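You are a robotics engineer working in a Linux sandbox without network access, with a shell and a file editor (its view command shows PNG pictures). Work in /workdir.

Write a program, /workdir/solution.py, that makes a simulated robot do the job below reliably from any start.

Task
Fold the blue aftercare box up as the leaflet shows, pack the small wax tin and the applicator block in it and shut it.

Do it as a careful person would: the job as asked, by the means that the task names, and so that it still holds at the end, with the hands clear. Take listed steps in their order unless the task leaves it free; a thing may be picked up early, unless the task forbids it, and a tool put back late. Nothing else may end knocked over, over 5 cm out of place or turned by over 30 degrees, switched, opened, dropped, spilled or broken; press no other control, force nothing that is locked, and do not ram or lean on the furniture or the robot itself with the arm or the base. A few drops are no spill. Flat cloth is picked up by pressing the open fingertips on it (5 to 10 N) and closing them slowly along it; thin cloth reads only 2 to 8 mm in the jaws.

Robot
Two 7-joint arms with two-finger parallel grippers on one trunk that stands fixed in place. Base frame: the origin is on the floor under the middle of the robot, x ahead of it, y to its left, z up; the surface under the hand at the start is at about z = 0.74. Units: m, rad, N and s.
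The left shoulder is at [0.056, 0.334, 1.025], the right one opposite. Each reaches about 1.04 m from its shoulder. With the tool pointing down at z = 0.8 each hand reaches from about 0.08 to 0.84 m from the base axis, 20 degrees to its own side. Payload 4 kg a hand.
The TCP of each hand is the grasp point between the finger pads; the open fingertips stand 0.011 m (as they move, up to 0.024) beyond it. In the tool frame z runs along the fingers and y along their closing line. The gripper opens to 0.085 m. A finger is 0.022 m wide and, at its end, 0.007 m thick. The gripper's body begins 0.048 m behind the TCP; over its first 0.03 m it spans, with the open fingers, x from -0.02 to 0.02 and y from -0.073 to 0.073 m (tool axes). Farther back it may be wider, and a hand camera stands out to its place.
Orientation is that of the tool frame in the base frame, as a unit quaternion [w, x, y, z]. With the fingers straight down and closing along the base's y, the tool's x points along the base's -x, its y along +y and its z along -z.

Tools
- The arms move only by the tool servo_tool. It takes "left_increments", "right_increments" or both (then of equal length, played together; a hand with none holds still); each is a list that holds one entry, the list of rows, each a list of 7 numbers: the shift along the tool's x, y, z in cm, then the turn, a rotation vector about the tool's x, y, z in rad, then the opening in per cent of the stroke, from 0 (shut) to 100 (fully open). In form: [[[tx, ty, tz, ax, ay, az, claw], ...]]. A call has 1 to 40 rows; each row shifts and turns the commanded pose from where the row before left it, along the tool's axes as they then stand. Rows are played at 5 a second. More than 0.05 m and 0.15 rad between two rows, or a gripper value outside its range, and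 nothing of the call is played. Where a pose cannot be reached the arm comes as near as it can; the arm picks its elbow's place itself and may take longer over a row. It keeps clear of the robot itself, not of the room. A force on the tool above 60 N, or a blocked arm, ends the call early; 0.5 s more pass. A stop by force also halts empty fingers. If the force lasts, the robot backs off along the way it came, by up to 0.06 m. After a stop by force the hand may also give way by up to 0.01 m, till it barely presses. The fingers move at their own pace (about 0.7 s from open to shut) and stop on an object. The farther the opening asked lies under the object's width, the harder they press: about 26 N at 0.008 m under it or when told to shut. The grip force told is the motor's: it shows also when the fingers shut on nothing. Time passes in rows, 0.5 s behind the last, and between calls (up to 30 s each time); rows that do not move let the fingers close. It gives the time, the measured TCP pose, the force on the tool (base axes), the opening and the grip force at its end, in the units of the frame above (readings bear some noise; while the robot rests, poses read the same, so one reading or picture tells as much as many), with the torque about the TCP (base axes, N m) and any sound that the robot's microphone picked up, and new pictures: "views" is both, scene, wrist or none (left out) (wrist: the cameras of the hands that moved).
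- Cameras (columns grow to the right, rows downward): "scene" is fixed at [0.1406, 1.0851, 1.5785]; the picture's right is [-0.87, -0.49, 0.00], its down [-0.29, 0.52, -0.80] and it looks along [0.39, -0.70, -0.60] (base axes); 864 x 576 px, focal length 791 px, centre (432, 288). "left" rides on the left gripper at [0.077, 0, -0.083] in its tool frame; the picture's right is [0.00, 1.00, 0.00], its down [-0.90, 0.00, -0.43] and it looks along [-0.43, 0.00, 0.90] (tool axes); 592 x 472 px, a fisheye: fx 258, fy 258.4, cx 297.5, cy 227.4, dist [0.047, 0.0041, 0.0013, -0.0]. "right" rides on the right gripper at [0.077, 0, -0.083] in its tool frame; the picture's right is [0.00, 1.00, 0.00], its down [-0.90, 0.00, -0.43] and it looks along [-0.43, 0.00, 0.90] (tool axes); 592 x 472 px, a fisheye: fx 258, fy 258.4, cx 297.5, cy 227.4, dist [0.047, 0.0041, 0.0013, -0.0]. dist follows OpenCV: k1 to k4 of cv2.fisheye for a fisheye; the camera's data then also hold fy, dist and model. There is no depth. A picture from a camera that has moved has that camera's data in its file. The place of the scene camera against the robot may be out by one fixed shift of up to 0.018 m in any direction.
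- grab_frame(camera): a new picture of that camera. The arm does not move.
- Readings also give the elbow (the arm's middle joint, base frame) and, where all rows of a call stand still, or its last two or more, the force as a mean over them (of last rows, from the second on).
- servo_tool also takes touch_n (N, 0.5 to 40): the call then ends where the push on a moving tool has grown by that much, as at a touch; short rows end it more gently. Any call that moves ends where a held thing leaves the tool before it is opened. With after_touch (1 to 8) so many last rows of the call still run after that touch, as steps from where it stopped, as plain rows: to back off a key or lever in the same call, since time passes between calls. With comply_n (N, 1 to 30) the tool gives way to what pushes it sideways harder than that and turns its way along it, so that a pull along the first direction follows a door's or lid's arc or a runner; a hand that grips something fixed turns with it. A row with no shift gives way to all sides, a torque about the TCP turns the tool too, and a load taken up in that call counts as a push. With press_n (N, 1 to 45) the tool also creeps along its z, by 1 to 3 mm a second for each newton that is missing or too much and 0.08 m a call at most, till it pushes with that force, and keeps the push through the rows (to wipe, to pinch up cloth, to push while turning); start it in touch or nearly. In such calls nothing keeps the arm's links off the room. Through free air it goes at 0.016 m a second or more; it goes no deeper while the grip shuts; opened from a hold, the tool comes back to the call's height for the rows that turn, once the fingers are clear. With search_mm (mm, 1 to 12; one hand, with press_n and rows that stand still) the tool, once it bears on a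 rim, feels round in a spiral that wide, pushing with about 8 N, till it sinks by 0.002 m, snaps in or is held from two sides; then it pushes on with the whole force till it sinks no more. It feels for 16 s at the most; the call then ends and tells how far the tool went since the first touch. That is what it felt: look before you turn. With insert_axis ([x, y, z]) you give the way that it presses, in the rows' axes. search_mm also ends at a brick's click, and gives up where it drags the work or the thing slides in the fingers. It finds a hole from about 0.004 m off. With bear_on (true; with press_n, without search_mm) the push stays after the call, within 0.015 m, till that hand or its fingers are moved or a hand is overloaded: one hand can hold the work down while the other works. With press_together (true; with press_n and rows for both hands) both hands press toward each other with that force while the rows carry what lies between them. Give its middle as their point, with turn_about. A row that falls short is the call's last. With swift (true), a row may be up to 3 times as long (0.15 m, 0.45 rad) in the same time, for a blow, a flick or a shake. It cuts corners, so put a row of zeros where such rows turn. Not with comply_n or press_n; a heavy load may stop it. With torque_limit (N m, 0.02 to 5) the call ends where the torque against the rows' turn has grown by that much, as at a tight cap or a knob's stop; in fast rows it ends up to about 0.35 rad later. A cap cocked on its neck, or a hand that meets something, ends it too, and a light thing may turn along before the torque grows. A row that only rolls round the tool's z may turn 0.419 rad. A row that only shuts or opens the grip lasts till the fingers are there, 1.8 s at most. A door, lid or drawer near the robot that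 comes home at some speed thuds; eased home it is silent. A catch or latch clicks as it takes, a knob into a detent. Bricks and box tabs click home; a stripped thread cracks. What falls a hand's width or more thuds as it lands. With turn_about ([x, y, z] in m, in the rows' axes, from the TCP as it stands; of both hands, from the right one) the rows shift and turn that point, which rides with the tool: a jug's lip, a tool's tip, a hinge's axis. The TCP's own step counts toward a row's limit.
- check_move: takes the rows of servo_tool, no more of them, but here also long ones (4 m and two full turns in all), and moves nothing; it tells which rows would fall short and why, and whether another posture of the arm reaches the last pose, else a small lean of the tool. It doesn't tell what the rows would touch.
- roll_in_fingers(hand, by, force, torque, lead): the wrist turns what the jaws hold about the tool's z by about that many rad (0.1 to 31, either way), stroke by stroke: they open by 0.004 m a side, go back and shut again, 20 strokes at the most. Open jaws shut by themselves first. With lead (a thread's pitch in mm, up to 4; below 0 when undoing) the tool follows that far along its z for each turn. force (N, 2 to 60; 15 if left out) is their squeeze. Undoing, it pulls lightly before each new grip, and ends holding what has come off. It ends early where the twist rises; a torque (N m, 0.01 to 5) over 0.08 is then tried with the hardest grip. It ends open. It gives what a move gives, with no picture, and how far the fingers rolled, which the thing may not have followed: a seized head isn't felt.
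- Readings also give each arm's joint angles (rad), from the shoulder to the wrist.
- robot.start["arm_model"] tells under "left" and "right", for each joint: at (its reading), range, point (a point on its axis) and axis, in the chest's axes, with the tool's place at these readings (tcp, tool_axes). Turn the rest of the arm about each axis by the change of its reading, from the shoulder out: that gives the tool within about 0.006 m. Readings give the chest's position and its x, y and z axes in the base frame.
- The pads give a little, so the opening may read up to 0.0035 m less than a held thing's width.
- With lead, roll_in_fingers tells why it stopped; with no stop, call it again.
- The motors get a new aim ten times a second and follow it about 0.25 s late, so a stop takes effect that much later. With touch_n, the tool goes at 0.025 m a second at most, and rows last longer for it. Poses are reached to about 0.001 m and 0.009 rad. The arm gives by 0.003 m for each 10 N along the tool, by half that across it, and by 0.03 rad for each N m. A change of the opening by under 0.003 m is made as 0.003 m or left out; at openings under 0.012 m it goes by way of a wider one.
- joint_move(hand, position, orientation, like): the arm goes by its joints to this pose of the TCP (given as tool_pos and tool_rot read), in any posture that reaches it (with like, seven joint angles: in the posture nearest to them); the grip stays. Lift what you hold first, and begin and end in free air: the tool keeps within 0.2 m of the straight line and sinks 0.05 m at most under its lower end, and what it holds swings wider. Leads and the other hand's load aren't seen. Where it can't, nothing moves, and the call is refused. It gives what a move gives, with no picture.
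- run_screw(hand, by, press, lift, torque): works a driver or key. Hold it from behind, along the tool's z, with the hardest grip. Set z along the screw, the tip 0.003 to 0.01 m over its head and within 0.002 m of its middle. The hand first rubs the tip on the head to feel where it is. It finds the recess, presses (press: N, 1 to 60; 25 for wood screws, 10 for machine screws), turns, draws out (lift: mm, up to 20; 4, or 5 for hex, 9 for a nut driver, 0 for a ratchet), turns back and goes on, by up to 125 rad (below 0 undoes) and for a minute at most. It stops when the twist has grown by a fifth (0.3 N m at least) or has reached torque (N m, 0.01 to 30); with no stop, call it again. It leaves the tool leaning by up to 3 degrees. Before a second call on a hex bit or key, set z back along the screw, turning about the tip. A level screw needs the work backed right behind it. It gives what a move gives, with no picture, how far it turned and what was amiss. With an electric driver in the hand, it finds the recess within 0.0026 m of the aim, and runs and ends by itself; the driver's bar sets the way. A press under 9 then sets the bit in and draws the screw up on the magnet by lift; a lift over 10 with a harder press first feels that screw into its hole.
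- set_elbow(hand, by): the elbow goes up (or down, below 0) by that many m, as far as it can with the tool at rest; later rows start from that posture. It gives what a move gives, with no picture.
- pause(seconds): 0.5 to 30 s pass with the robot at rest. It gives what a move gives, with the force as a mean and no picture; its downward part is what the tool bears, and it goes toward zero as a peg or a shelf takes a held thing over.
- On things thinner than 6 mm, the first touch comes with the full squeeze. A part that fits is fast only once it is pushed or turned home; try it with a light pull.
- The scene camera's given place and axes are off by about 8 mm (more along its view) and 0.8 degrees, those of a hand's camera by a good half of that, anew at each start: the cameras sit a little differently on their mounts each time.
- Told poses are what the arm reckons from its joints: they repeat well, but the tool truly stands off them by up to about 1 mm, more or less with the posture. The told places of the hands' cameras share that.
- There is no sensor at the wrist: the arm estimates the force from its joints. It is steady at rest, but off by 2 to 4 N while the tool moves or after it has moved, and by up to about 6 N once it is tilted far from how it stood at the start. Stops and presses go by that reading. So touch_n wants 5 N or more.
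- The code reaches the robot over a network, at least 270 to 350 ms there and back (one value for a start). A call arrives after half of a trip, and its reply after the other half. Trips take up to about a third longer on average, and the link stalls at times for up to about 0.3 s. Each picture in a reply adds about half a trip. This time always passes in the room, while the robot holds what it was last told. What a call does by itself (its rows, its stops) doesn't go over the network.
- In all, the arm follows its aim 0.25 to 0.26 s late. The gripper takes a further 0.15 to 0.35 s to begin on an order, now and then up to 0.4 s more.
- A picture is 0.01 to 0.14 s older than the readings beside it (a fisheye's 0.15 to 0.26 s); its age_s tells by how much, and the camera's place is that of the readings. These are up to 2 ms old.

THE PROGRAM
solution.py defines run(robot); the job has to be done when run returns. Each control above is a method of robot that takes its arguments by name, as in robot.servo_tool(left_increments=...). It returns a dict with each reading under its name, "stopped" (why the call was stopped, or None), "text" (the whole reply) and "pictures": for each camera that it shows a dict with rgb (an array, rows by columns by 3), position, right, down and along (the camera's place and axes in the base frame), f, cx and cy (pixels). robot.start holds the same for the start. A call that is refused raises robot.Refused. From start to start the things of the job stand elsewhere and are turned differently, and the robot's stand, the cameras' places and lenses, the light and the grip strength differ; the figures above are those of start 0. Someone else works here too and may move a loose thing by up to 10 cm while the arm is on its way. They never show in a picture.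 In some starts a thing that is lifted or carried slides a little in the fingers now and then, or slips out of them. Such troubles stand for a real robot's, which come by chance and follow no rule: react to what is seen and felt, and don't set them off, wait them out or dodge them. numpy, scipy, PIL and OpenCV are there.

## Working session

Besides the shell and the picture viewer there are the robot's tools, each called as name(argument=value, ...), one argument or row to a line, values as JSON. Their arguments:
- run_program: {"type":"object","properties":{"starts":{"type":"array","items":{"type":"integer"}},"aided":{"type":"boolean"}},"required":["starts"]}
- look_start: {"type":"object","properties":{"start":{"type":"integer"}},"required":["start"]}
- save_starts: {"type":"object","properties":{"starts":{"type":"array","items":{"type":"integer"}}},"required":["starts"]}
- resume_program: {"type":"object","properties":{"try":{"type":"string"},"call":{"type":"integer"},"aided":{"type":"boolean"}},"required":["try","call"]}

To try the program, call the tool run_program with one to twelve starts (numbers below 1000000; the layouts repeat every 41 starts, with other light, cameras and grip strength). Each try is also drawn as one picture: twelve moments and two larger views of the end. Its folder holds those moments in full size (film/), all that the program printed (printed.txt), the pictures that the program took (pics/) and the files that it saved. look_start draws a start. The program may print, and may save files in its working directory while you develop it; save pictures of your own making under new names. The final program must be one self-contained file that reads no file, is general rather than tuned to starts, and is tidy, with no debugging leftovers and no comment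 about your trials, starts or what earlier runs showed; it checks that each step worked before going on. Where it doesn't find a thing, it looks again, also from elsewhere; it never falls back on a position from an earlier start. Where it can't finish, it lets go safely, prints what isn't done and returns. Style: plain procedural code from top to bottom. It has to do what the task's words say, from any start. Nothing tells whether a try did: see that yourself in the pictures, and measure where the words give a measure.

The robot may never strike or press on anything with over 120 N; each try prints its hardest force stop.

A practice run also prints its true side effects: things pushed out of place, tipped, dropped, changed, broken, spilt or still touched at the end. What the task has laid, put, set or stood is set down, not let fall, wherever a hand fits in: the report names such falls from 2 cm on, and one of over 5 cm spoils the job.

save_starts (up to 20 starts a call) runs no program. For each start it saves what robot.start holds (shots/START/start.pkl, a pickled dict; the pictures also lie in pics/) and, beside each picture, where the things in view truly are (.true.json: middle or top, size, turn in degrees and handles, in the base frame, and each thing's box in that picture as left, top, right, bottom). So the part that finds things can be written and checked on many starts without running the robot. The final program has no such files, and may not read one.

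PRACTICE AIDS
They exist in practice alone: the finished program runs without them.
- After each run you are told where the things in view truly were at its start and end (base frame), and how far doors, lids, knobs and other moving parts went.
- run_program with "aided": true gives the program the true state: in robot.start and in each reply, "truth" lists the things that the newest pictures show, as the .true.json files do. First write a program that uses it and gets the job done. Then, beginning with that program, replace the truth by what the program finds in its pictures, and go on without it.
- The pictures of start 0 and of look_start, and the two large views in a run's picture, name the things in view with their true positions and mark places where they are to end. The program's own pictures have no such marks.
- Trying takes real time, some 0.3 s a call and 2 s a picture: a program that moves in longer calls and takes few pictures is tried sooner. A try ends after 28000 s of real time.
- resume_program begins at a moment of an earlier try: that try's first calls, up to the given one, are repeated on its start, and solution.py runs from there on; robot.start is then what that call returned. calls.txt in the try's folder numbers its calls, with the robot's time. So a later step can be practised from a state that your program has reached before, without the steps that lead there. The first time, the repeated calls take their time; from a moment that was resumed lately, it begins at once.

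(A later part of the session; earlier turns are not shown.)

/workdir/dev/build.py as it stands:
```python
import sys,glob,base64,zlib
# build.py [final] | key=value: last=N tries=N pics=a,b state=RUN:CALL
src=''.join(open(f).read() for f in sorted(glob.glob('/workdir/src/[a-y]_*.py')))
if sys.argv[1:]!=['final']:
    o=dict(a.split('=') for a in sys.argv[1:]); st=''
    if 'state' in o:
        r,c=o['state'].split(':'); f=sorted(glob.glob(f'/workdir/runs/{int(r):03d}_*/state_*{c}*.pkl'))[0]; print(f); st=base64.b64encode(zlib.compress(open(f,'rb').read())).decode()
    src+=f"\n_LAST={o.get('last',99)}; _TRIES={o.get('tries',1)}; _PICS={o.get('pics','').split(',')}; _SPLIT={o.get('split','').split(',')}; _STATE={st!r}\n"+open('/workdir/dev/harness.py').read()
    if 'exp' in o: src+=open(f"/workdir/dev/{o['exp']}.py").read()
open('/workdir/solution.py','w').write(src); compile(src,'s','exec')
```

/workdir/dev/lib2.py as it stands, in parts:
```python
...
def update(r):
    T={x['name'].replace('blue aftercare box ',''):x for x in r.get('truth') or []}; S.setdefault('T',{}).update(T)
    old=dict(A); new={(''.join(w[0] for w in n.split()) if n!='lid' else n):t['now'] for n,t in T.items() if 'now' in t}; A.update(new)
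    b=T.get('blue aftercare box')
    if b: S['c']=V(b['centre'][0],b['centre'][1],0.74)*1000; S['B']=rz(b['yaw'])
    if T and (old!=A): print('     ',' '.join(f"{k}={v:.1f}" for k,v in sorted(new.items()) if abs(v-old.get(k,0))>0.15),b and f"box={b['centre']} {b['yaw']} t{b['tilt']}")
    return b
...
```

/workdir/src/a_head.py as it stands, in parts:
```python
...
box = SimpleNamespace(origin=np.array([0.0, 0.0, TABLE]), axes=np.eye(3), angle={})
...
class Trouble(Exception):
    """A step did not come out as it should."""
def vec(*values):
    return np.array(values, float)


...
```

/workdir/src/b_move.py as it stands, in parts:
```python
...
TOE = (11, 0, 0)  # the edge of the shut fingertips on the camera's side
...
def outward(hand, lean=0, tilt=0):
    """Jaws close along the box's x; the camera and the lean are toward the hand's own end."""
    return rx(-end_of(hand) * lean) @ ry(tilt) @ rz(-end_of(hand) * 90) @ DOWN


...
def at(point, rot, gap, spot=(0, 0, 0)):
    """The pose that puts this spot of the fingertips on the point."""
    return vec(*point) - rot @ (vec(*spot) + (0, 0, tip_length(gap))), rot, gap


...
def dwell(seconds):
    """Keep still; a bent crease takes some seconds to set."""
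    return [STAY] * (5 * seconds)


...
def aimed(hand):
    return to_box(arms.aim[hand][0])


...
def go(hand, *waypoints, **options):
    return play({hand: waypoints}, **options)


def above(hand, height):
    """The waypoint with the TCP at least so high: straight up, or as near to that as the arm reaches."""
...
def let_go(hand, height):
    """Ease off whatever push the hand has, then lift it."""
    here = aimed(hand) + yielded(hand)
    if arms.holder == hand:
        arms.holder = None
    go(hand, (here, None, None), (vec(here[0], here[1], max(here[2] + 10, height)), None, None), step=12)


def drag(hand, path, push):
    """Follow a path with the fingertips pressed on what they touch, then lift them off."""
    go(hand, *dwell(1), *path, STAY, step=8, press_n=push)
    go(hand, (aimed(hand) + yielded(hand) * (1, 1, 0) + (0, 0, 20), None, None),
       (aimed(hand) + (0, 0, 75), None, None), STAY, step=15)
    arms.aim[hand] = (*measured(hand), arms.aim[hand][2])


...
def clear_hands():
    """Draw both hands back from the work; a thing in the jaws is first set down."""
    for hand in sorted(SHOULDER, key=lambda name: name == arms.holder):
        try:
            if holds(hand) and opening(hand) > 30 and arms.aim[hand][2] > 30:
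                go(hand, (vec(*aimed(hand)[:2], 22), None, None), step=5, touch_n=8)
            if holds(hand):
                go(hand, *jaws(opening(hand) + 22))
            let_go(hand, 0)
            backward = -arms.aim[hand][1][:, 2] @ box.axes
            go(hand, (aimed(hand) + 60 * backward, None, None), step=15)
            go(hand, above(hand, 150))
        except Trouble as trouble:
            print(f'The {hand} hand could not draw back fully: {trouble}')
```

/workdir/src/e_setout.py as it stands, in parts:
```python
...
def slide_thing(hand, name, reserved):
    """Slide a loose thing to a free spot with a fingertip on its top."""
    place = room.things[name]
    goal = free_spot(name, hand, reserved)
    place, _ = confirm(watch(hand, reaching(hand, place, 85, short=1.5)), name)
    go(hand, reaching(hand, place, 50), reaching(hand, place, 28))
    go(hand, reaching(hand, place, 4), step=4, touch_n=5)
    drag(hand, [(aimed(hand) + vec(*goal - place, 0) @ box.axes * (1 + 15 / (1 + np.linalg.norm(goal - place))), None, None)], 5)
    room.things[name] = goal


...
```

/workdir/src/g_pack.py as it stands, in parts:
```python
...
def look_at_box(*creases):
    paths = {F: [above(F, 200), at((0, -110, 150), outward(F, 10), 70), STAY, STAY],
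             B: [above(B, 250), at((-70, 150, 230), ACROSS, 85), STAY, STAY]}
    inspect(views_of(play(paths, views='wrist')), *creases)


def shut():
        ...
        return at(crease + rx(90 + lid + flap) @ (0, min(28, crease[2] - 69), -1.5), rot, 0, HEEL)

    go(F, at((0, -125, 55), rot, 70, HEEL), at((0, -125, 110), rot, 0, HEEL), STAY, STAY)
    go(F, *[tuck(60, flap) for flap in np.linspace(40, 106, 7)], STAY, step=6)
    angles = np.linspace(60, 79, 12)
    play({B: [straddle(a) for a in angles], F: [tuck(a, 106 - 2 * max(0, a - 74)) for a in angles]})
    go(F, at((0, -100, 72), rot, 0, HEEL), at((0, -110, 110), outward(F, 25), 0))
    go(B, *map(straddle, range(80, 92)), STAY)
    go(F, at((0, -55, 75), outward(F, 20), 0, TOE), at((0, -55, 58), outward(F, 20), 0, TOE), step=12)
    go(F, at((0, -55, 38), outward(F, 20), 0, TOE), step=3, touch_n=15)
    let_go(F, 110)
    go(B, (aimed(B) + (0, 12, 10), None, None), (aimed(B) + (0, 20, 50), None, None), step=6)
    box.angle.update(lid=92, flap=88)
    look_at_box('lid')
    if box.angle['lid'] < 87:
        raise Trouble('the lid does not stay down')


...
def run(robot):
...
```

```bash
cd /workdir && python3 - <<'E'
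p='src/g_pack.py'; s=open(p).read()
a=s.index("    go(F, at((0, -55, 75), outward(F, 20), 0, TOE)"); b=s.index("        raise Trouble('the lid does not stay down')")
s=s[:a]+"""    go(F, *[at((0, -55, z), outward(F, 20), 0, TOE) for z in (75, 60, 56, 53, 52)], *dwell(10), step=12)
    go(B, (aimed(B) + (0, 12, 10), None, None), (aimed(B) + (0, 20, 50), None, None), step=6)
    let_go(F, 110)
    box.angle.update(back=89, lid=92, flap=88)
    look_at_box('lid')
    if box.angle['lid'] < 86:
"""+s[b:]
open(p,'w').write(s)
p='src/b_move.py'; s=open(p).read()
s=s.replace("go(hand, above(hand, 150))\n        except","go(hand, above(hand, 260))\n        except")
open(p,'w').write(s)
p='src/e_setout.py'; s=open(p).read()
s=s.replace("""    drag(hand, [(aimed(hand) + vec(*goal - place, 0) @ box.axes * (1 + 15 / (1 + np.linalg.norm(goal - place))), None, None)], 5)
""","""    way = vec(*goal - place, 0) @ box.axes
    drag(hand, [(aimed(hand) + way * (1 + 15 / (1 + np.linalg.norm(way))), None, None)], 5)
""")
open(p,'w').write(s)
E
python3 dev/build.py tries=2; nproc
```

```text
2
```

run_program(
  starts=[0,17,13,8,5,21],
  aided=true,
)

```text
start 0: the program ran to its end; ended at 394 s after 114 calls; force stops 0; side effects: care wax on the floor; picture: runs/068_start0/film.png
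truly, at the start (base frame, m): blue aftercare box middle [0.656, 0.206, 0.741], turned 15.0 degrees; small wax tin middle [0.472, 0.011, 0.749], turned -15.0 degrees; blue aftercare box inside top [0.655, 0.208, 0.743], turned 15.0 degrees; applicator block middle [0.608, -0.152, 0.749], turned -107.0 degrees; blue aftercare box left lid wing middle [0.511, 0.387, 0.741], turned to 0.0 degrees (shut 90.0, open 0.0); blue aftercare box left back ear middle [0.529, 0.282, 0.741], turned to 0.0 degrees (shut 90.0, open 0.0); blue aftercare box lid middle [0.6, 0.408, 0.741], turned to 0.0 degrees (shut 90.0, open 0.0); blue aftercare box back wall middle [0.627, 0.309, 0.741], turned to -0.0 degrees (shut 90.0, open 0.0); blue aftercare box lid flap middle [0.575, 0.502, 0.741], turned to 0.0 degrees (shut 90.0, open 0.0); blue aftercare box right lid wing middle [0.688, 0.435, 0.741], turned to 0.0 degrees (shut 90.0, open 0.0); blue aftercare box left side middle [0.557, 0.179, 0.741], turned to -0.0 degrees (shut 90.0, open 0.0); blue aftercare box right back ear middle [0.726, 0.336, 0.741], turned to 0.0 degrees (shut 90.0, open 0.0); blue aftercare box left front ear middle [0.586, 0.075, 0.741], turned to -0.0 degrees (shut 90.0, open 0.0); blue aftercare box right side middle [0.754, 0.233, 0.741], turned to -0.0 degrees (shut 90.0, open 0.0); blue aftercare box inner wall middle [0.7, 0.047, 0.741], turned to 0.0 degrees (shut 90.0, open 0.0); blue aftercare box wall top middle [0.692, 0.075, 0.741], turned to -0.0 degrees (shut 90.0, open 0.0)
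truly, at the end (base frame, m): blue aftercare box middle [0.507, 0.155, 0.742], turned 0.0 degrees; small wax tin middle [0.49, -0.183, 0.009], turned -10.0 degrees; blue aftercare box inside top [0.507, 0.157, 0.743], turned 0.0 degrees; applicator block middle [0.608, -0.152, 0.749], turned -107.0 degrees; blue aftercare box right back ear middle [0.559, 0.232, 0.771], turned to 93.5 degrees (shut 90.0, open 0.0); blue aftercare box left back ear middle [0.455, 0.232, 0.771], turned to 92.2 degrees (shut 90.0, open 0.0); blue aftercare box right front ear middle [0.559, 0.079, 0.771], turned to 93.8 degrees (shut 90.0, open 0.0); blue aftercare box left front ear middle [0.457, 0.078, 0.771], turned to 93.7 degrees (shut 90.0, open 0.0); blue aftercare box right side middle [0.588, 0.155, 0.767], turned to 81.3 degrees (shut 90.0, open 0.0); blue aftercare box left side middle [0.427, 0.154, 0.767], turned to 82.4 degrees (shut 90.0, open 0.0); blue aftercare box wall top middle [0.508, 0.019, 0.742], turned to -0.0 degrees (shut 90.0, open 0.0); blue aftercare box inner wall middle [0.508, -0.01, 0.742], turned to 0.0 degrees (shut 90.0, open 0.0); blue aftercare box front wall middle [0.508, 0.048, 0.742], turned to 0.0 degrees (shut 90.0, open 0.0); blue aftercare box back wall middle [0.507, 0.262, 0.741], turned to -0.0 degrees (shut 90.0, open 0.0); blue aftercare box lid middle [0.506, 0.364, 0.741], turned to 0.0 degrees (shut 90.0, open 0.0); blue aftercare box right lid wing middle [0.598, 0.368, 0.742], turned to 0.0 degrees (shut 90.0, open 0.0)
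truly, parts that move: blue aftercare box left lid wing turns from 90 (shut) to 0 (open) degrees: 0 at the start, 0 to 0 on the way, 0 at the end; blue aftercare box left back ear turns from 90 (shut) to 0 (open) degrees: 0 at the start, -28.9 to 156.3 on the way, 92.2 at the end; blue aftercare box lid turns from 90 (shut) to 0 (open) degrees: 0 at the start, 0 to 0 on the way, 0 at the end; blue aftercare box back wall turns from 90 (shut) to 0 (open) degrees: -0 at the start, -0 to -0 on the way, -0 at the end; blue aftercare box lid flap turns from 90 (shut) to 0 (open) degrees: 0 at the start, 0 to 0 on the way, 0 at the end; blue aftercare box right lid wing turns from 90 (shut) to 0 (open) degrees: 0 at the start, 0 to 0 on the way, 0 at the end; blue aftercare box left side turns from 90 (shut) to 0 (open) degrees: -0 at the start, -0.1 to 147.2 on the way, 82.4 at the end; blue aftercare box right back ear turns from 90 (shut) to 0 (open) degrees: 0 at the start, -27.9 to 158.2 on the way, 93.5 at the end
Trying to raise the front wall: the end panel did not come up
Trying to raise the front wall: the end panel did not come up
Not done: raise the front wall; roll the front wall over and lock it; raise the back wall; fold the wings; fold the flap; pack the tin; pack the block; shut the lid

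start 17: the program ran to its end; ended at 18 s after 12 calls; force stops 0; side effects: none; picture: runs/068_start17/film.png
truly, at the start (base frame, m): blue aftercare box middle [0.619, 0.323, 0.741], turned 161.0 degrees; small wax tin middle [0.5, -0.127, 0.749], turned -17.0 degrees; blue aftercare box inside top [0.618, 0.322, 0.743], turned 161.0 degrees; applicator block middle [0.633, -0.135, 0.749], turned -20.0 degrees; blue aftercare box right side middle [0.522, 0.357, 0.741], turned to -0.0 degrees (shut 90.0, open 0.0); blue aftercare box right front ear middle [0.558, 0.459, 0.741], turned to -0.0 degrees (shut 90.0, open 0.0); blue aftercare box lid flap middle [0.517, 0.034, 0.741], turned to 0.0 degrees (shut 90.0, open 0.0); blue aftercare box front wall middle [0.654, 0.425, 0.741], turned to -0.0 degrees (shut 90.0, open 0.0); blue aftercare box wall top middle [0.664, 0.452, 0.741], turned to -0.0 degrees (shut 90.0, open 0.0); blue aftercare box right back ear middle [0.487, 0.256, 0.741], turned to 0.0 degrees (shut 90.0, open 0.0); blue aftercare box inner wall middle [0.673, 0.479, 0.741], turned to 0.0 degrees (shut 90.0, open 0.0); blue aftercare box back wall middle [0.583, 0.222, 0.741], turned to -0.0 degrees (shut 90.0, open 0.0); blue aftercare box left lid wing middle [0.635, 0.092, 0.741], turned to 0.0 degrees (shut 90.0, open 0.0); blue aftercare box lid middle [0.549, 0.126, 0.741], turned to 0.0 degrees (shut 90.0, open 0.0); blue aftercare box left side middle [0.715, 0.289, 0.741], turned to -0.0 degrees (shut 90.0, open 0.0); blue aftercare box left front ear middle [0.75, 0.391, 0.741], turned to -0.0 degrees (shut 90.0, open 0.0)
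truly, at the end (base frame, m): blue aftercare box middle [0.619, 0.323, 0.741], turned 161.0 degrees; small wax tin middle [0.5, -0.127, 0.749], turned -17.0 degrees; blue aftercare box inside top [0.618, 0.322, 0.743], turned 161.0 degrees; applicator block middle [0.633, -0.135, 0.749], turned -20.0 degrees; blue aftercare box right side middle [0.522, 0.357, 0.741], turned to -0.0 degrees (shut 90.0, open 0.0); blue aftercare box right back ear middle [0.487, 0.256, 0.741], turned to 0.0 degrees (shut 90.0, open 0.0); blue aftercare box right front ear middle [0.558, 0.459, 0.741], turned to -0.0 degrees (shut 90.0, open 0.0); blue aftercare box back wall middle [0.583, 0.222, 0.741], turned to -0.0 degrees (shut 90.0, open 0.0); blue aftercare box front wall middle [0.654, 0.425, 0.741], turned to -0.0 degrees (shut 90.0, open 0.0); blue aftercare box right lid wing middle [0.462, 0.153, 0.741], turned to 0.0 degrees (shut 90.0, open 0.0); blue aftercare box wall top middle [0.664, 0.452, 0.741], turned to -0.0 degrees (shut 90.0, open 0.0); blue aftercare box inner wall middle [0.673, 0.479, 0.741], turned to 0.0 degrees (shut 90.0, open 0.0); blue aftercare box lid middle [0.549, 0.126, 0.741], turned to 0.0 degrees (shut 90.0, open 0.0); blue aftercare box left side middle [0.715, 0.289, 0.741], turned to -0.0 degrees (shut 90.0, open 0.0); blue aftercare box left back ear middle [0.679, 0.189, 0.741], turned to 0.0 degrees (shut 90.0, open 0.0); blue aftercare box left front ear middle [0.75, 0.391, 0.741], turned to -0.0 degrees (shut 90.0, open 0.0)
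truly, parts that move: blue aftercare box right side turns from 90 (shut) to 0 (open) degrees: -0 at the start, -0 to -0 on the way, -0 at the end; blue aftercare box right front ear turns from 90 (shut) to 0 (open) degrees: -0 at the start, -0 to -0 on the way, -0 at the end; blue aftercare box lid flap turns from 90 (shut) to 0 (open) degrees: 0 at the start, 0 to 0 on the way, 0 at the end; blue aftercare box front wall turns from 90 (shut) to 0 (open) degrees: -0 at the start, -0 to -0 on the way, -0 at the end; blue aftercare box wall top turns from 90 (shut) to 0 (open) degrees: -0 at the start, -0 to -0 on the way, -0 at the end; blue aftercare box right back ear turns from 90 (shut) to 0 (open) degrees: 0 at the start, 0 to 0 on the way, 0 at the end; blue aftercare box inner wall turns from 90 (shut) to 0 (open) degrees: 0 at the start, 0 to 0 on the way, 0 at the end; blue aftercare box back wall turns from 90 (shut) to 0 (open) degrees: -0 at the start, -0 to -0 on the way, -0 at the end
Trying to set the blank out: left hand out of reach, approached as far as the arm can: row 9 (row 9: joint 6, 7 at its end (1 is at the shoulder); short by 0.005 m and 0.087 rad)
The left hand could not draw back fully: left hand out of reach, approached as far as the arm can: row 1 (row 1: joint 6, 7 at its end (1 is at the shoulder); short by 0.016 m and 0.0 rad)
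Trying to set the blank out: left hand out of reach, approached as far as the arm can: row 2 (row 2: joint 6, 7 at its end (1 is at the shoulder); short by 0.007 m and 0.122 rad)
The left hand could not draw back fully: left hand out of reach, approached as far as the arm can: row 1 (row 1: joint 6, 7 at its end (1 is at the shoulder); short by 0.016 m and 0.0 rad)
Not done: set the blank out; fold up the sides; fold in the back ears; fold in the front ears; raise the front wall; roll the front wall over and lock it; raise the back wall; fold the wings; fold the flap; pack the tin; pack the block; shut the lid

start 13: the program ran to its end; ended at 151 s after 64 calls; force stops 0; side effects: none; picture: runs/068_start13/film.png
truly, at the start (base frame, m): blue aftercare box middle [0.544, 0.138, 0.741], turned -21.0 degrees; small wax tin middle [0.624, -0.183, 0.749], turned -60.0 degrees; blue aftercare box inside top [0.544, 0.14, 0.743], turned -21.0 degrees; applicator block middle [0.833, -0.067, 0.749], turned 33.0 degrees; blue aftercare box left back ear middle [0.487, 0.274, 0.741], turned to 0.0 degrees (shut 90.0, open 0.0); blue aftercare box left side middle [0.448, 0.175, 0.741], turned to -0.0 degrees (shut 90.0, open 0.0); blue aftercare box back wall middle [0.582, 0.238, 0.741], turned to -0.0 degrees (shut 90.0, open 0.0); blue aftercare box left lid wing middle [0.534, 0.37, 0.741], turned to 0.0 degrees (shut 90.0, open 0.0); blue aftercare box lid middle [0.619, 0.334, 0.741], turned to 0.0 degrees (shut 90.0, open 0.0); blue aftercare box inner wall middle [0.484, -0.015, 0.741], turned to 0.0 degrees (shut 90.0, open 0.0); blue aftercare box left front ear middle [0.41, 0.075, 0.741], turned to -0.0 degrees (shut 90.0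, open 0.0); blue aftercare box wall top middle [0.495, 0.011, 0.741], turned to -0.0 degrees (shut 90.0, open 0.0); blue aftercare box right back ear middle [0.677, 0.201, 0.741], turned to 0.0 degrees (shut 90.0, open 0.0); blue aftercare box right front ear middle [0.6, 0.001, 0.741], turned to -0.0 degrees (shut 90.0, open 0.0); blue aftercare box front wall middle [0.505, 0.038, 0.741], turned to -0.0 degrees (shut 90.0, open 0.0); blue aftercare box right side middle [0.639, 0.102, 0.741], turned to -0.0 degrees (shut 90.0, open 0.0)
truly, at the end (base frame, m): blue aftercare box middle [0.481, 0.081, 0.742], turned -14.0 degrees; small wax tin middle [0.624, -0.183, 0.749], turned -60.0 degrees; blue aftercare box inside top [0.482, 0.083, 0.743], turned -14.0 degrees; applicator block middle [0.833, -0.067, 0.749], turned 33.0 degrees; blue aftercare box left side middle [0.382, 0.106, 0.742], turned to 0.0 degrees (shut 90.0, open 0.0); blue aftercare box front wall middle [0.455, -0.023, 0.742], turned to 0.0 degrees (shut 90.0, open 0.0); blue aftercare box back wall middle [0.508, 0.185, 0.741], turned to -0.0 degrees (shut 90.0, open 0.0); blue aftercare box right side middle [0.58, 0.056, 0.742], turned to 0.0 degrees (shut 90.0, open 0.0); blue aftercare box wall top middle [0.448, -0.051, 0.742], turned to -0.0 degrees (shut 90.0, open 0.0); blue aftercare box left front ear middle [0.356, 0.002, 0.742], turned to 0.0 degrees (shut 90.0, open 0.0); blue aftercare box left back ear middle [0.409, 0.21, 0.742], turned to 0.0 degrees (shut 90.0, open 0.0); blue aftercare box right front ear middle [0.554, -0.048, 0.742], turned to 0.0 degrees (shut 90.0, open 0.0); blue aftercare box right back ear middle [0.606, 0.159, 0.742], turned to 0.1 degrees (shut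 90.0, open 0.0); blue aftercare box inner wall middle [0.441, -0.079, 0.742], turned to -0.0 degrees (shut 90.0, open 0.0); blue aftercare box lid middle [0.533, 0.284, 0.741], turned to 0.0 degrees (shut 90.0, open 0.0); blue aftercare box left lid wing middle [0.445, 0.309, 0.742], turned to 0.0 degrees (shut 90.0, open 0.0)
truly, parts that move: blue aftercare box left back ear turns from 90 (shut) to 0 (open) degrees: 0 at the start, 0 to 0 on the way, 0 at the end; blue aftercare box left side turns from 90 (shut) to 0 (open) degrees: -0 at the start, -0 to -0 on the way, 0 at the end; blue aftercare box back wall turns from 90 (shut) to 0 (open) degrees: -0 at the start, -0 to -0 on the way, -0 at the end; blue aftercare box left lid wing turns from 90 (shut) to 0 (open) degrees: 0 at the start, 0 to 0 on the way, 0 at the end; blue aftercare box lid turns from 90 (shut) to 0 (open) degrees: 0 at the start, 0 to 0 on the way, 0 at the end; blue aftercare box inner wall turns from 90 (shut) to 0 (open) degrees: 0 at the start, 0 to 0 on the way, -0 at the end; blue aftercare box left front ear turns from 90 (shut) to 0 (open) degrees: -0 at the start, -0 to -0 on the way, 0 at the end; blue aftercare box wall top turns from 90 (shut) to 0 (open) degrees: -0 at the start, -0 to -0 on the way, -0 at the end
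Trying to set the blank out: the box does not follow the fingers
Trying to set the blank out: the box does not follow the fingers
Not done: set the blank out; fold up the sides; fold in the back ears; fold in the front ears; raise the front wall; roll the front wall over and lock it; raise the back wall; fold the wings; fold the flap; pack the tin; pack the block; shut the lid

start 8: the program ran to its end; ended at 430 s after 128 calls; force stops 0; side effects: none; picture: runs/068_start8/film.png
truly, at the start (base frame, m): blue aftercare box middle [0.628, 0.048, 0.741], turned 20.0 degrees; small wax tin middle [0.84, -0.188, 0.749], turned -146.0 degrees; blue aftercare box inside top [0.627, 0.05, 0.743], turned 20.0 degrees; applicator block middle [0.603, -0.264, 0.749], turned 165.0 degrees; blue aftercare box left back ear middle [0.495, 0.113, 0.741], turned to 0.0 degrees (shut 90.0, open 0.0); blue aftercare box left lid wing middle [0.469, 0.216, 0.741], turned to 0.0 degrees (shut 90.0, open 0.0); blue aftercare box lid middle [0.556, 0.245, 0.741], turned to -0.0 degrees (shut 90.0, open 0.0); blue aftercare box back wall middle [0.591, 0.149, 0.741], turned to -0.0 degrees (shut 90.0, open 0.0); blue aftercare box left side middle [0.532, 0.013, 0.741], turned to -0.0 degrees (shut 90.0, open 0.0); blue aftercare box lid flap middle [0.523, 0.336, 0.741], turned to 0.0 degrees (shut 90.0, open 0.0); blue aftercare box left front ear middle [0.568, -0.088, 0.741], turned to -0.0 degrees (shut 90.0, open 0.0); blue aftercare box right lid wing middle [0.641, 0.279, 0.741], turned to 0.0 degrees (shut 90.0, open 0.0); blue aftercare box right back ear middle [0.687, 0.183, 0.741], turned to 0.0 degrees (shut 90.0, open 0.0); blue aftercare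 box right side middle [0.724, 0.083, 0.741], turned to -0.0 degrees (shut 90.0, open 0.0); blue aftercare box inner wall middle [0.684, -0.107, 0.741], turned to -0.0 degrees (shut 90.0, open 0.0); blue aftercare box front wall middle [0.664, -0.053, 0.741], turned to -0.0 degrees (shut 90.0, open 0.0)
truly, at the end (base frame, m): blue aftercare box middle [0.562, 0.083, 0.742], turned 5.0 degrees; small wax tin middle [0.84, -0.188, 0.749], turned -146.0 degrees; blue aftercare box inside top [0.562, 0.085, 0.743], turned 5.0 degrees; applicator block middle [0.603, -0.264, 0.749], turned 165.0 degrees; blue aftercare box left back ear middle [0.503, 0.155, 0.771], turned to 92.8 degrees (shut 90.0, open 0.0); blue aftercare box right back ear middle [0.607, 0.165, 0.771], turned to 91.9 degrees (shut 90.0, open 0.0); blue aftercare box right front ear middle [0.621, 0.012, 0.771], turned to 93.2 degrees (shut 90.0, open 0.0); blue aftercare box left front ear middle [0.518, 0.003, 0.771], turned to 93.7 degrees (shut 90.0, open 0.0); blue aftercare box left side middle [0.482, 0.076, 0.767], turned to 80.9 degrees (shut 90.0, open 0.0); blue aftercare box right side middle [0.642, 0.091, 0.767], turned to 81.4 degrees (shut 90.0, open 0.0); blue aftercare box wall top middle [0.575, -0.052, 0.742], turned to -0.0 degrees (shut 90.0, open 0.0); blue aftercare box inner wall middle [0.578, -0.08, 0.742], turned to 0.0 degrees (shut 90.0, open 0.0); blue aftercare box front wall middle [0.573, -0.023, 0.742], turned to 0.0 degrees (shut 90.0, open 0.0); blue aftercare box back wall middle [0.552, 0.19, 0.742], turned to 0.0 degrees (shut 90.0, open 0.0); blue aftercare box lid middle [0.543, 0.292, 0.741], turned to -0.0 degrees (shut 90.0, open 0.0); blue aftercare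 box left lid wing middle [0.451, 0.286, 0.741], turned to -0.0 degrees (shut 90.0, open 0.0)
truly, parts that move: blue aftercare box left back ear turns from 90 (shut) to 0 (open) degrees: 0 at the start, -27.4 to 157.3 on the way, 92.8 at the end; blue aftercare box left lid wing turns from 90 (shut) to 0 (open) degrees: 0 at the start, 0 to 0 on the way, -0 at the end; blue aftercare box lid turns from 90 (shut) to 0 (open) degrees: -0 at the start, -0 to -0 on the way, -0 at the end; blue aftercare box back wall turns from 90 (shut) to 0 (open) degrees: -0 at the start, -0 to -0 on the way, 0 at the end; blue aftercare box left side turns from 90 (shut) to 0 (open) degrees: -0 at the start, -0 to 146.2 on the way, 80.9 at the end; blue aftercare box lid flap turns from 90 (shut) to 0 (open) degrees: 0 at the start, 0 to 0 on the way, 0 at the end; blue aftercare box left front ear turns from 90 (shut) to 0 (open) degrees: -0 at the start, -27.5 to 159.2 on the way, 93.7 at the end; blue aftercare box right lid wing turns from 90 (shut) to 0 (open) degrees: 0 at the start, 0 to 0 on the way, 0 at the end
Trying to set the blank out: the box does not follow the fingers
Trying to raise the front wall: the end panel did not come up
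Trying to raise the front wall: the end panel did not come up
Not done: raise the front wall; roll the front wall over and lock it; raise the back wall; fold the wings; fold the flap; pack the tin; pack the block; shut the lid

start 5: the program ran to its end; ended at 365 s after 102 calls; force stops 0; side effects: none; picture: runs/068_start5/film.png
truly, at the start (base frame, m): blue aftercare box middle [0.638, 0.133, 0.741], turned 24.0 degrees; small wax tin middle [0.59, -0.123, 0.749], turned 62.0 degrees; blue aftercare box inside top [0.637, 0.135, 0.743], turned 24.0 degrees; applicator block middle [0.748, -0.128, 0.749], turned 90.0 degrees; blue aftercare box left back ear middle [0.501, 0.191, 0.741], turned to 0.0 degrees (shut 90.0, open 0.0); blue aftercare box left lid wing middle [0.469, 0.292, 0.741], turned to 0.0 degrees (shut 90.0, open 0.0); blue aftercare box back wall middle [0.595, 0.232, 0.741], turned to -0.0 degrees (shut 90.0, open 0.0); blue aftercare box lid middle [0.554, 0.325, 0.741], turned to 0.0 degrees (shut 90.0, open 0.0); blue aftercare box left side middle [0.544, 0.093, 0.741], turned to -0.0 degrees (shut 90.0, open 0.0); blue aftercare box lid flap middle [0.515, 0.415, 0.741], turned to 0.0 degrees (shut 90.0, open 0.0); blue aftercare box left front ear middle [0.587, -0.006, 0.741], turned to -0.0 degrees (shut 90.0, open 0.0); blue aftercare box right lid wing middle [0.637, 0.365, 0.741], turned to 0.0 degrees (shut 90.0, open 0.0); blue aftercare box right back ear middle [0.688, 0.272, 0.741], turned to 0.0 degrees (shut 90.0, open 0.0); blue aftercare box right side middle [0.731, 0.174, 0.741], turned to -0.0 degrees (shut 90.0, open 0.0); blue aftercare box inner wall middle [0.703, -0.017, 0.741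], turned to 0.0 degrees (shut 90.0, open 0.0); blue aftercare box front wall middle [0.68, 0.035, 0.741], turned to -0.0 degrees (shut 90.0, open 0.0)
truly, at the end (base frame, m): blue aftercare box middle [0.518, 0.138, 0.742], turned 6.0 degrees; small wax tin middle [0.59, -0.123, 0.749], turned 62.0 degrees; blue aftercare box inside top [0.518, 0.14, 0.743], turned 6.0 degrees; applicator block middle [0.748, -0.128, 0.749], turned 90.0 degrees; blue aftercare box right back ear middle [0.563, 0.22, 0.771], turned to 93.3 degrees (shut 90.0, open 0.0); blue aftercare box left back ear middle [0.46, 0.21, 0.77], turned to 92.1 degrees (shut 90.0, open 0.0); blue aftercare box right front ear middle [0.577, 0.068, 0.771], turned to 94.6 degrees (shut 90.0, open 0.0); blue aftercare box left front ear middle [0.475, 0.057, 0.77], turned to 93.2 degrees (shut 90.0, open 0.0); blue aftercare box right side middle [0.598, 0.146, 0.767], turned to 80.6 degrees (shut 90.0, open 0.0); blue aftercare box left side middle [0.439, 0.131, 0.767], turned to 83.1 degrees (shut 90.0, open 0.0); blue aftercare box wall top middle [0.531, 0.003, 0.742], turned to -0.0 degrees (shut 90.0, open 0.0); blue aftercare box inner wall middle [0.534, -0.025, 0.742], turned to 0.0 degrees (shut 90.0, open 0.0); blue aftercare box front wall middle [0.529, 0.032, 0.742], turned to 0.0 degrees (shut 90.0, open 0.0); blue aftercare box back wall middle [0.508, 0.245, 0.742], turned to -0.0 degrees (shut 90.0, open 0.0); blue aftercare box lid middle [0.498, 0.347, 0.741], turned to 0.0 degrees (shut 90.0, open 0.0); blue aftercare box right lid wing middle [0.589, 0.359, 0.742], turned to 0.0 degrees (shut 90.0, open 0.0)
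truly, parts that move: blue aftercare box left back ear turns from 90 (shut) to 0 (open) degrees: 0 at the start, -32.2 to 156.2 on the way, 92.1 at the end; blue aftercare box left lid wing turns from 90 (shut) to 0 (open) degrees: 0 at the start, 0 to 0 on the way, -0 at the end; blue aftercare box back wall turns from 90 (shut) to 0 (open) degrees: -0 at the start, -0 to -0 on the way, -0 at the end; blue aftercare box lid turns from 90 (shut) to 0 (open) degrees: 0 at the start, 0 to 0 on the way, 0 at the end; blue aftercare box left side turns from 90 (shut) to 0 (open) degrees: -0 at the start, -0 to 147.9 on the way, 83.1 at the end; blue aftercare box lid flap turns from 90 (shut) to 0 (open) degrees: 0 at the start, 0 to 0 on the way, 0 at the end; blue aftercare box left front ear turns from 90 (shut) to 0 (open) degrees: -0 at the start, -32.3 to 158.3 on the way, 93.2 at the end; blue aftercare box right lid wing turns from 90 (shut) to 0 (open) degrees: 0 at the start, 0 to 0 on the way, 0 at the end
Trying to raise the front wall: the end panel did not come up
Trying to raise the front wall: the end panel did not come up
Not done: raise the front wall; roll the front wall over and lock it; raise the back wall; fold the wings; fold the flap; pack the tin; pack the block; shut the lid

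start 21: the program ran to its end; ended at 125 s after 53 calls; force stops 0; side effects: none; picture: runs/068_start21/film.png
truly, at the start (base frame, m): blue aftercare box middle [0.504, 0.112, 0.741], turned -8.0 degrees; small wax tin middle [0.655, -0.247, 0.749], turned -88.0 degrees; blue aftercare box inside top [0.505, 0.113, 0.743], turned -8.0 degrees; applicator block middle [0.46, -0.175, 0.749], turned 110.0 degrees; blue aftercare box right side middle [0.606, 0.098, 0.741], turned to -0.0 degrees (shut 90.0, open 0.0); blue aftercare box back wall middle [0.519, 0.218, 0.741], turned to -0.0 degrees (shut 90.0, open 0.0); blue aftercare box right back ear middle [0.62, 0.204, 0.741], turned to 0.0 degrees (shut 90.0, open 0.0); blue aftercare box front wall middle [0.49, 0.005, 0.741], turned to -0.0 degrees (shut 90.0, open 0.0); blue aftercare box left side middle [0.403, 0.125, 0.741], turned to -0.0 degrees (shut 90.0, open 0.0); blue aftercare box right front ear middle [0.591, -0.009, 0.741], turned to -0.0 degrees (shut 90.0, open 0.0); blue aftercare box wall top middle [0.486, -0.023, 0.741], turned to -0.0 degrees (shut 90.0, open 0.0); blue aftercare box left back ear middle [0.418, 0.231, 0.741], turned to 0.0 degrees (shut 90.0, open 0.0); blue aftercare box left front ear middle [0.389, 0.019, 0.741], turned to -0.0 degrees (shut 90.0, open 0.0); blue aftercare box inner wall middle [0.483, -0.052, 0.741], turned to 0.0 degrees (shut 90.0, open 0.0); leaflet middle [0.799, 0.145, 0.873], turned -102.0 degrees; blue aftercare box lid middle [0.532, 0.319, 0.741], turned to 0.0 degrees (shut 90.0, open 0.0)
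truly, at the end (base frame, m): blue aftercare box middle [0.454, 0.195, 0.742], turned -5.0 degrees; small wax tin middle [0.655, -0.247, 0.749], turned -88.0 degrees; blue aftercare box inside top [0.454, 0.196, 0.743], turned -5.0 degrees; applicator block middle [0.46, -0.175, 0.749], turned 110.0 degrees; blue aftercare box left side middle [0.352, 0.203, 0.742], turned to 0.1 degrees (shut 90.0, open 0.0); blue aftercare box back wall middle [0.463, 0.302, 0.741], turned to -0.0 degrees (shut 90.0, open 0.0); blue aftercare box right side middle [0.556, 0.186, 0.742], turned to 0.0 degrees (shut 90.0, open 0.0); blue aftercare box front wall middle [0.445, 0.088, 0.742], turned to 0.1 degrees (shut 90.0, open 0.0); blue aftercare box left back ear middle [0.361, 0.31, 0.742], turned to 0.1 degrees (shut 90.0, open 0.0); blue aftercare box wall top middle [0.443, 0.059, 0.742], turned to -0.0 degrees (shut 90.0, open 0.0); blue aftercare box left front ear middle [0.344, 0.096, 0.742], turned to 0.0 degrees (shut 90.0, open 0.0); blue aftercare box right back ear middle [0.564, 0.293, 0.742], turned to 0.0 degrees (shut 90.0, open 0.0); blue aftercare box right front ear middle [0.547, 0.079, 0.742], turned to 0.0 degrees (shut 90.0, open 0.0); blue aftercare box inner wall middle [0.441, 0.031, 0.742], turned to -0.0 degrees (shut 90.0, open 0.0); blue aftercare box lid middle [0.471, 0.403, 0.741], turned to -0.0 degrees (shut 90.0, open 0.0); blue aftercare box left lid wing middle [0.38, 0.414, 0.742], turned to 0.0 degrees (shut 90.0, open 0.0)
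truly, parts that move: blue aftercare box right side turns from 90 (shut) to 0 (open) degrees: -0 at the start, -0 to -0 on the way, 0 at the end; blue aftercare box back wall turns from 90 (shut) to 0 (open) degrees: -0 at the start, -0 to -0 on the way, -0 at the end; blue aftercare box right back ear turns from 90 (shut) to 0 (open) degrees: 0 at the start, 0 to 0 on the way, 0 at the end; blue aftercare box front wall turns from 90 (shut) to 0 (open) degrees: -0 at the start, -0 to 0.2 on the way, 0.1 at the end; blue aftercare box left side turns from 90 (shut) to 0 (open) degrees: -0 at the start, -0 to 0.1 on the way, 0.1 at the end; blue aftercare box right front ear turns from 90 (shut) to 0 (open) degrees: -0 at the start, -0 to -0 on the way, 0 at the end; blue aftercare box wall top turns from 90 (shut) to 0 (open) degrees: -0 at the start, -0 to -0 on the way, -0 at the end; blue aftercare box left back ear turns from 90 (shut) to 0 (open) degrees: 0 at the start, 0 to 0.1 on the way, 0.1 at the end
Trying to set the blank out: the box does not follow the fingers
Trying to set the blank out: the box does not look as it should
Not done: set the blank out; fold up the sides; fold in the back ears; fold in the front ears; raise the front wall; roll the front wall over and lock it; raise the back wall; fold the wings; fold the flap; pack the tin; pack the block; shut the lid
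```

```bash
cd /workdir; cat > dev/l <<'E'
#!/bin/bash
# l run[:start] [from-regex] [nlines] [width]
r=${1%%:*}; s=""; [[ $1 == *:* ]] && s="start${1##*:}"
d=$(ls -d /workdir/runs/$(printf %03d $r)_${s:-*} | tail -1); echo $d
sed -n "/${2:-.}/,\$p" $d/dev.log | head -${3:-400} | sed -E 's/stopped in row ([0-9]+) \([a-z]+ hand\): the force on the tool changed.*/TOUCH \1/; s/stopped in row ([0-9]+) \([a-z]+ hand\): the held thing left.*/LEFT \1/; s/\[ +/[/g; s/ +/ /g; s/-0([] ])/0\1/g; s/ \]/]/g' | cut -c1-${4:-170}
E
dev/l 68:13 . 62; dev/l 68:5 "== raise_front" 16
```

```text
/workdir/runs/068_start13
== set_out at call 0 [0. 0.] 0.0
1 3s surveys<set_out F[500.2 -109.2 290.5] e[0.2 0.8 -0.5] f[2 0 0] o85.1/0 B[469.7 330.3 291.3] e[-0.3 0.3 0.3] f[0 0 1] o85.1/0 
 T box[544. 138. 1.] -21.0d t0
 SEE tin [620. -186.] (array([-4., -3.]), 15, 0.749, 0)
 SEE block [827.7 -65.5] (array([-5.3, 1.5]), 1, 0.749, 0)
2 10s stand_aside<nearest_hand F[10.5 -626.9 276.6] e[-0.4 -0.8 -0.5] f[-1 1 1] o60.5/0 
3 12s slide_box<set_out B[0 -0.1 214.8] e[0 -0.1 -0.2] f[0 0 0] o70.4/0 
 T box[1. 0.4 1.] -0.1d t0
 SEE box[4.7 -4.7 1.] 0.1d t0 
4 15s slide_box<set_out B[0 0.1 26.9] e[0 0.1 -0.1] f[0 0 1] o70.4/0 
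5 17s slide_box<set_out B[0.4 0.1 19.2] e[0.4 0.1 16.2] f[-1 0 1] o70.4/0 TOUCH 6
6 22s drag<slide_box B[-21.8 -84.6 15.1] e[5.2 3.1 -4.1] f[2 5 15] o73.6/7 
7 24s drag<slide_box B[-23 -85.3 30.4] e[4 2.5 -63.8] f[-1 0 0] o69.7/0 LEFT 3
8 26s drag<slide_box B[-27.3 -88 94.9] e[-0.3 -0.3 0.7] f[0 -2 0] o69.7/0 
9 28s slide_box<set_out B[0.2 0.3 215.1] e[0.2 0.3 0.1] f[0 -1 0] o69.7/0 
 T box[14.9 9.2 2.] -15.0d t0
 SEE box[6.4 -1.2 2.] 0.6d t0 
10 31s slide_box<set_out B[0.2 0.9 26.4] e[0.2 0.9 -0.6] f[1 0 1] o69.7/0 
11 32s slide_box<set_out B[1.2 0.5 19.8] e[1.2 0.5 16.8] f[-2 -1 2] o69.7/0 TOUCH 5
12 36s drag<slide_box B[0.3 -9.9 17.7] e[4.8 3.5 -2.1] f[1 6 17] o72.7/7 
13 38s drag<slide_box B[-0.9 -10.7 29.1] e[3.6 2.6 -65.7] f[0 -1 1] o69.7/0 LEFT 3
14 40s drag<slide_box B[-4.2 -13.3 94.9] e[0.2 0.1 0.1] f[0 -2 1] o69.7/0 
15 42s slide_box<set_out B[-0.4 -0.3 215.4] e[-0.4 -0.3 0.4] f[0 -1 1] o69.7/0 
 T box[12.5 7.8 2.] -15.0d t0
 SEE box[6. -1.6 2.] 0.5d t0 
16 44s slide_box<set_out B[-0.8 0.5 26.4] e[-0.8 0.5 -0.6] f[-1 -1 1] o69.7/0 
17 46s slide_box<set_out B[-0.1 0.2 19.7] e[-0.1 0.2 16.7] f[0 -1 2] o69.7/0 TOUCH 6
18 50s drag<slide_box B[-0.3 -9.2 17.7] e[5.1 3.7 -2] f[2 6 17] o72.7/6 
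19 51s drag<slide_box B[-1.3 -9.8 28.2] e[4 3.1 -66.5] f[0 0 1] o69.7/0 LEFT 3
20 54s drag<slide_box B[-5.6 -12.6 95.5] e[-0.3 0.3 0.8] f[0 0 -1] o69.7/0 
21 56s slide_box<set_out B[0.3 -0.3 214.4] e[0.3 -0.3 -0.6] f[0 0 0] o69.7/0 
 T box[13.2 6.4 2.] -15.0d t0
 SEE box[6.3 -1.8 2.] 0.6d t0 
22 58s slide_box<set_out B[-0.4 -0.1 25.8] e[-0.4 -0.1 -1.2] f[1 -1 0] o69.7/0 
23 60s slide_box<set_out B[0.5 -0.2 19.8] e[0.5 -0.2 16.8] f[-1 -1 3] o69.7/1 TOUCH 6
24 64s drag<slide_box B[1.2 -8.7 17.3] e[5 3.5 -2.5] f[1 4 16] o73.3/6 
25 65s drag<slide_box B[0.3 -9.9 31.7] e[4.1 2.3 -63.1] f[0 0 0] o69.7/0 LEFT 3
26 67s drag<slide_box B[-3.6 -11.6 95.4] e[0.2 0.6 0.6] f[0 -1 0] o69.7/0 
== TROUBLE the box does not follow the fingers
27 68s let_go<clear_hands B[-0.1 -0.2 105] e[-0.1 -0.2 -0.4] f[1 -2 1] o69.7/0 
28 70s clear_hands B[-0.1 -0.4 165.8] e[-0.2 -0.3 0.4] f[1 -1 0] o69.7/0 
29 72s clear_hands B[-0.5 0.1 260.1] e[-0.6 0.2 0.1] f[-1 -2 1] o69.7/0 
30 73s let_go<clear_hands F[-154.9 -523.1 286.6] e[0.1 0.3 -0.3] f[0 1 0] o60.5/0 
31 75s clear_hands F[-155.7 -523 347] e[-0.7 0.4 0.1] f[2 0 -1] o60.5/0 
32 76s clear_hands F[-155.6 -523 346.7] e[-0.6 0.4 -0.2] f[2 0 -2] o60.5/0 
== set_out at call 32 [484.8 72.2] 0.0
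33 79s surveys<set_out F[14.1 -182.1 289.9] e[-1.1 0.1 -1.1] f[1 1 0] o85.1/0 B[-15 257.5 290.2] e[-0.2 -0.3 -0.8] f[-1 -2 1] o85.1/0 
 T box[12.2 6.8 2.] -15.0d t0
 SEE tin [621. -181.] (array([-3., 2.]), -75, 0.749, 0)
 SEE block [828.9 -65.4] (array([-4.1, 1.6]), 1, 0.749, 0)
34 85s stand_aside<nearest_hand F[-29.3 -557.9 277.1] e[-0.7 -1.4 0] f[0 0 1] o60.5/0 
35 88s slide_box<set_out B[-0.6 -1 214.5] e[-0.6 -1 -0.5] f[0 -1 0] o70.4/0 
 T box[2.4 -1.7 2.] -0.7d t0
 SEE box[4.6 -3.8 2.] 0.4d t0 
36 91s slide_box<set_out B[0.4 -0.3 26.5] e[0.4 -0.3 -0.5] f[0 -2 1] o70.4/0 
37 93s slide_box<set_out B[0.7 -0.2 19.3] e[0.7 -0.2 16.3] f[0 -2 1] o70.4/0 TOUCH 6
38 97s drag<slide_box B[-13.6 -11.4 17] e[9.3 -0.7 -2.3] f[6 1 17] o73.6/8 
39 98s drag<slide_box B[-14.2 -11.7 29.6] e[8.7 -0.9 -64.7] f[0 -1 0] o69.7/0 LEFT 3
40 100s drag<slide_box B[-23.2 -10.6 94.3] e[-0.3 0.1 0] f[0 0 0] o69.1/0 
41 103s slide_box<set_out B[-0.6 0 215.4] e[-0.6 0 0.4] f[-1 0 1] o69.1/0 
 T box[17.6 -0.8 2.] -14.0d t0
 SEE box[6.8 -0.5 2.] 0.7d t0 
/workdir/runs/068_start5
== raise_front at call 73 [519.7 138.2] 5.8
74 293s raise_front F[0.1 -177.8 101.8] e[0.1 0.5 -0.6] f[1 -2 1] o40.0/0 hold[-1.1 38.3][-2 -1 32] 
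75 295s lift_edge<raise_front F[-0.2 -179.5 24.3] e[-0.2 -0.2 4.9] f[-1 -1 11] o40.8/1 hold[-1.1 38.3][-2 -1 32] 
76 297s lift_edge<raise_front F[-0.6 -174.2 25] e[-0.6 0.1 -0.6] f[1 -2 2] o40.0/0 hold[-1.1 38.3][-2 -1 32] 
77 300s lift_edge<raise_front F[0.5 -156.4 27.1] e[0.5 -0.2 1] f[1 -3 5] o40.8/2 hold[-1 38.2][-4 8 32] 
78 305s lift_edge<raise_front F[-0.6 -110.2 72.9] e[-0.6 0.3 -0.6] f[2 0 1] o40.0/0 hold[-0.9 38.2][-2 -1 32] 
79 308s raise_front F[-0.3 -137.9 51.9] e[-0.3 0.5 -1] f[0 0 1] o0.0/20 hold[-0.9 38.2][-2 -1 32] 
== TROUBLE the end panel did not come up
80 309s let_go<clear_hands F[-1.2 -138 61.2] e[-0.9 0 -0.7] f[1 1 1] o0.0/20 hold[-0.9 38.2][-2 -1 32] 
81 311s clear_hands F[-0.7 -144.1 121.1] e[-0.4 0.1 -0.5] f[1 0 0] o0.0/20 hold[-0.9 38.2][-2 -1 31] 
82 312s clear_hands F[-0.7 -144.4 259.3] e[-0.5 -0.2 -0.7] f[2 -1 0] o0.0/20 hold[-0.9 38.2][-2 -1 31] 
83 314s let_go<clear_hands B[-1.7 38.4 39.3] e[-0.9 0.2 1] f[1 -1 -1] o0.0/20 
84 316s clear_hands B[-1 60.8 94.7] e[-0.1 0.2 0.8] f[0 -1 -1] o0.0/20 
85 318s clear_hands B[-1 61 260.3] e[0 0.4 0.3] f[-1 0 -1] o0.0/20 
== raise_front at call 85 [519.7 138.2] 5.8
86 323s overlook<raise_front F[-0.1 -92.4 162.9] e[-0.1 0.9 -0.9] f[2 0 1] o0.0/21 
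```

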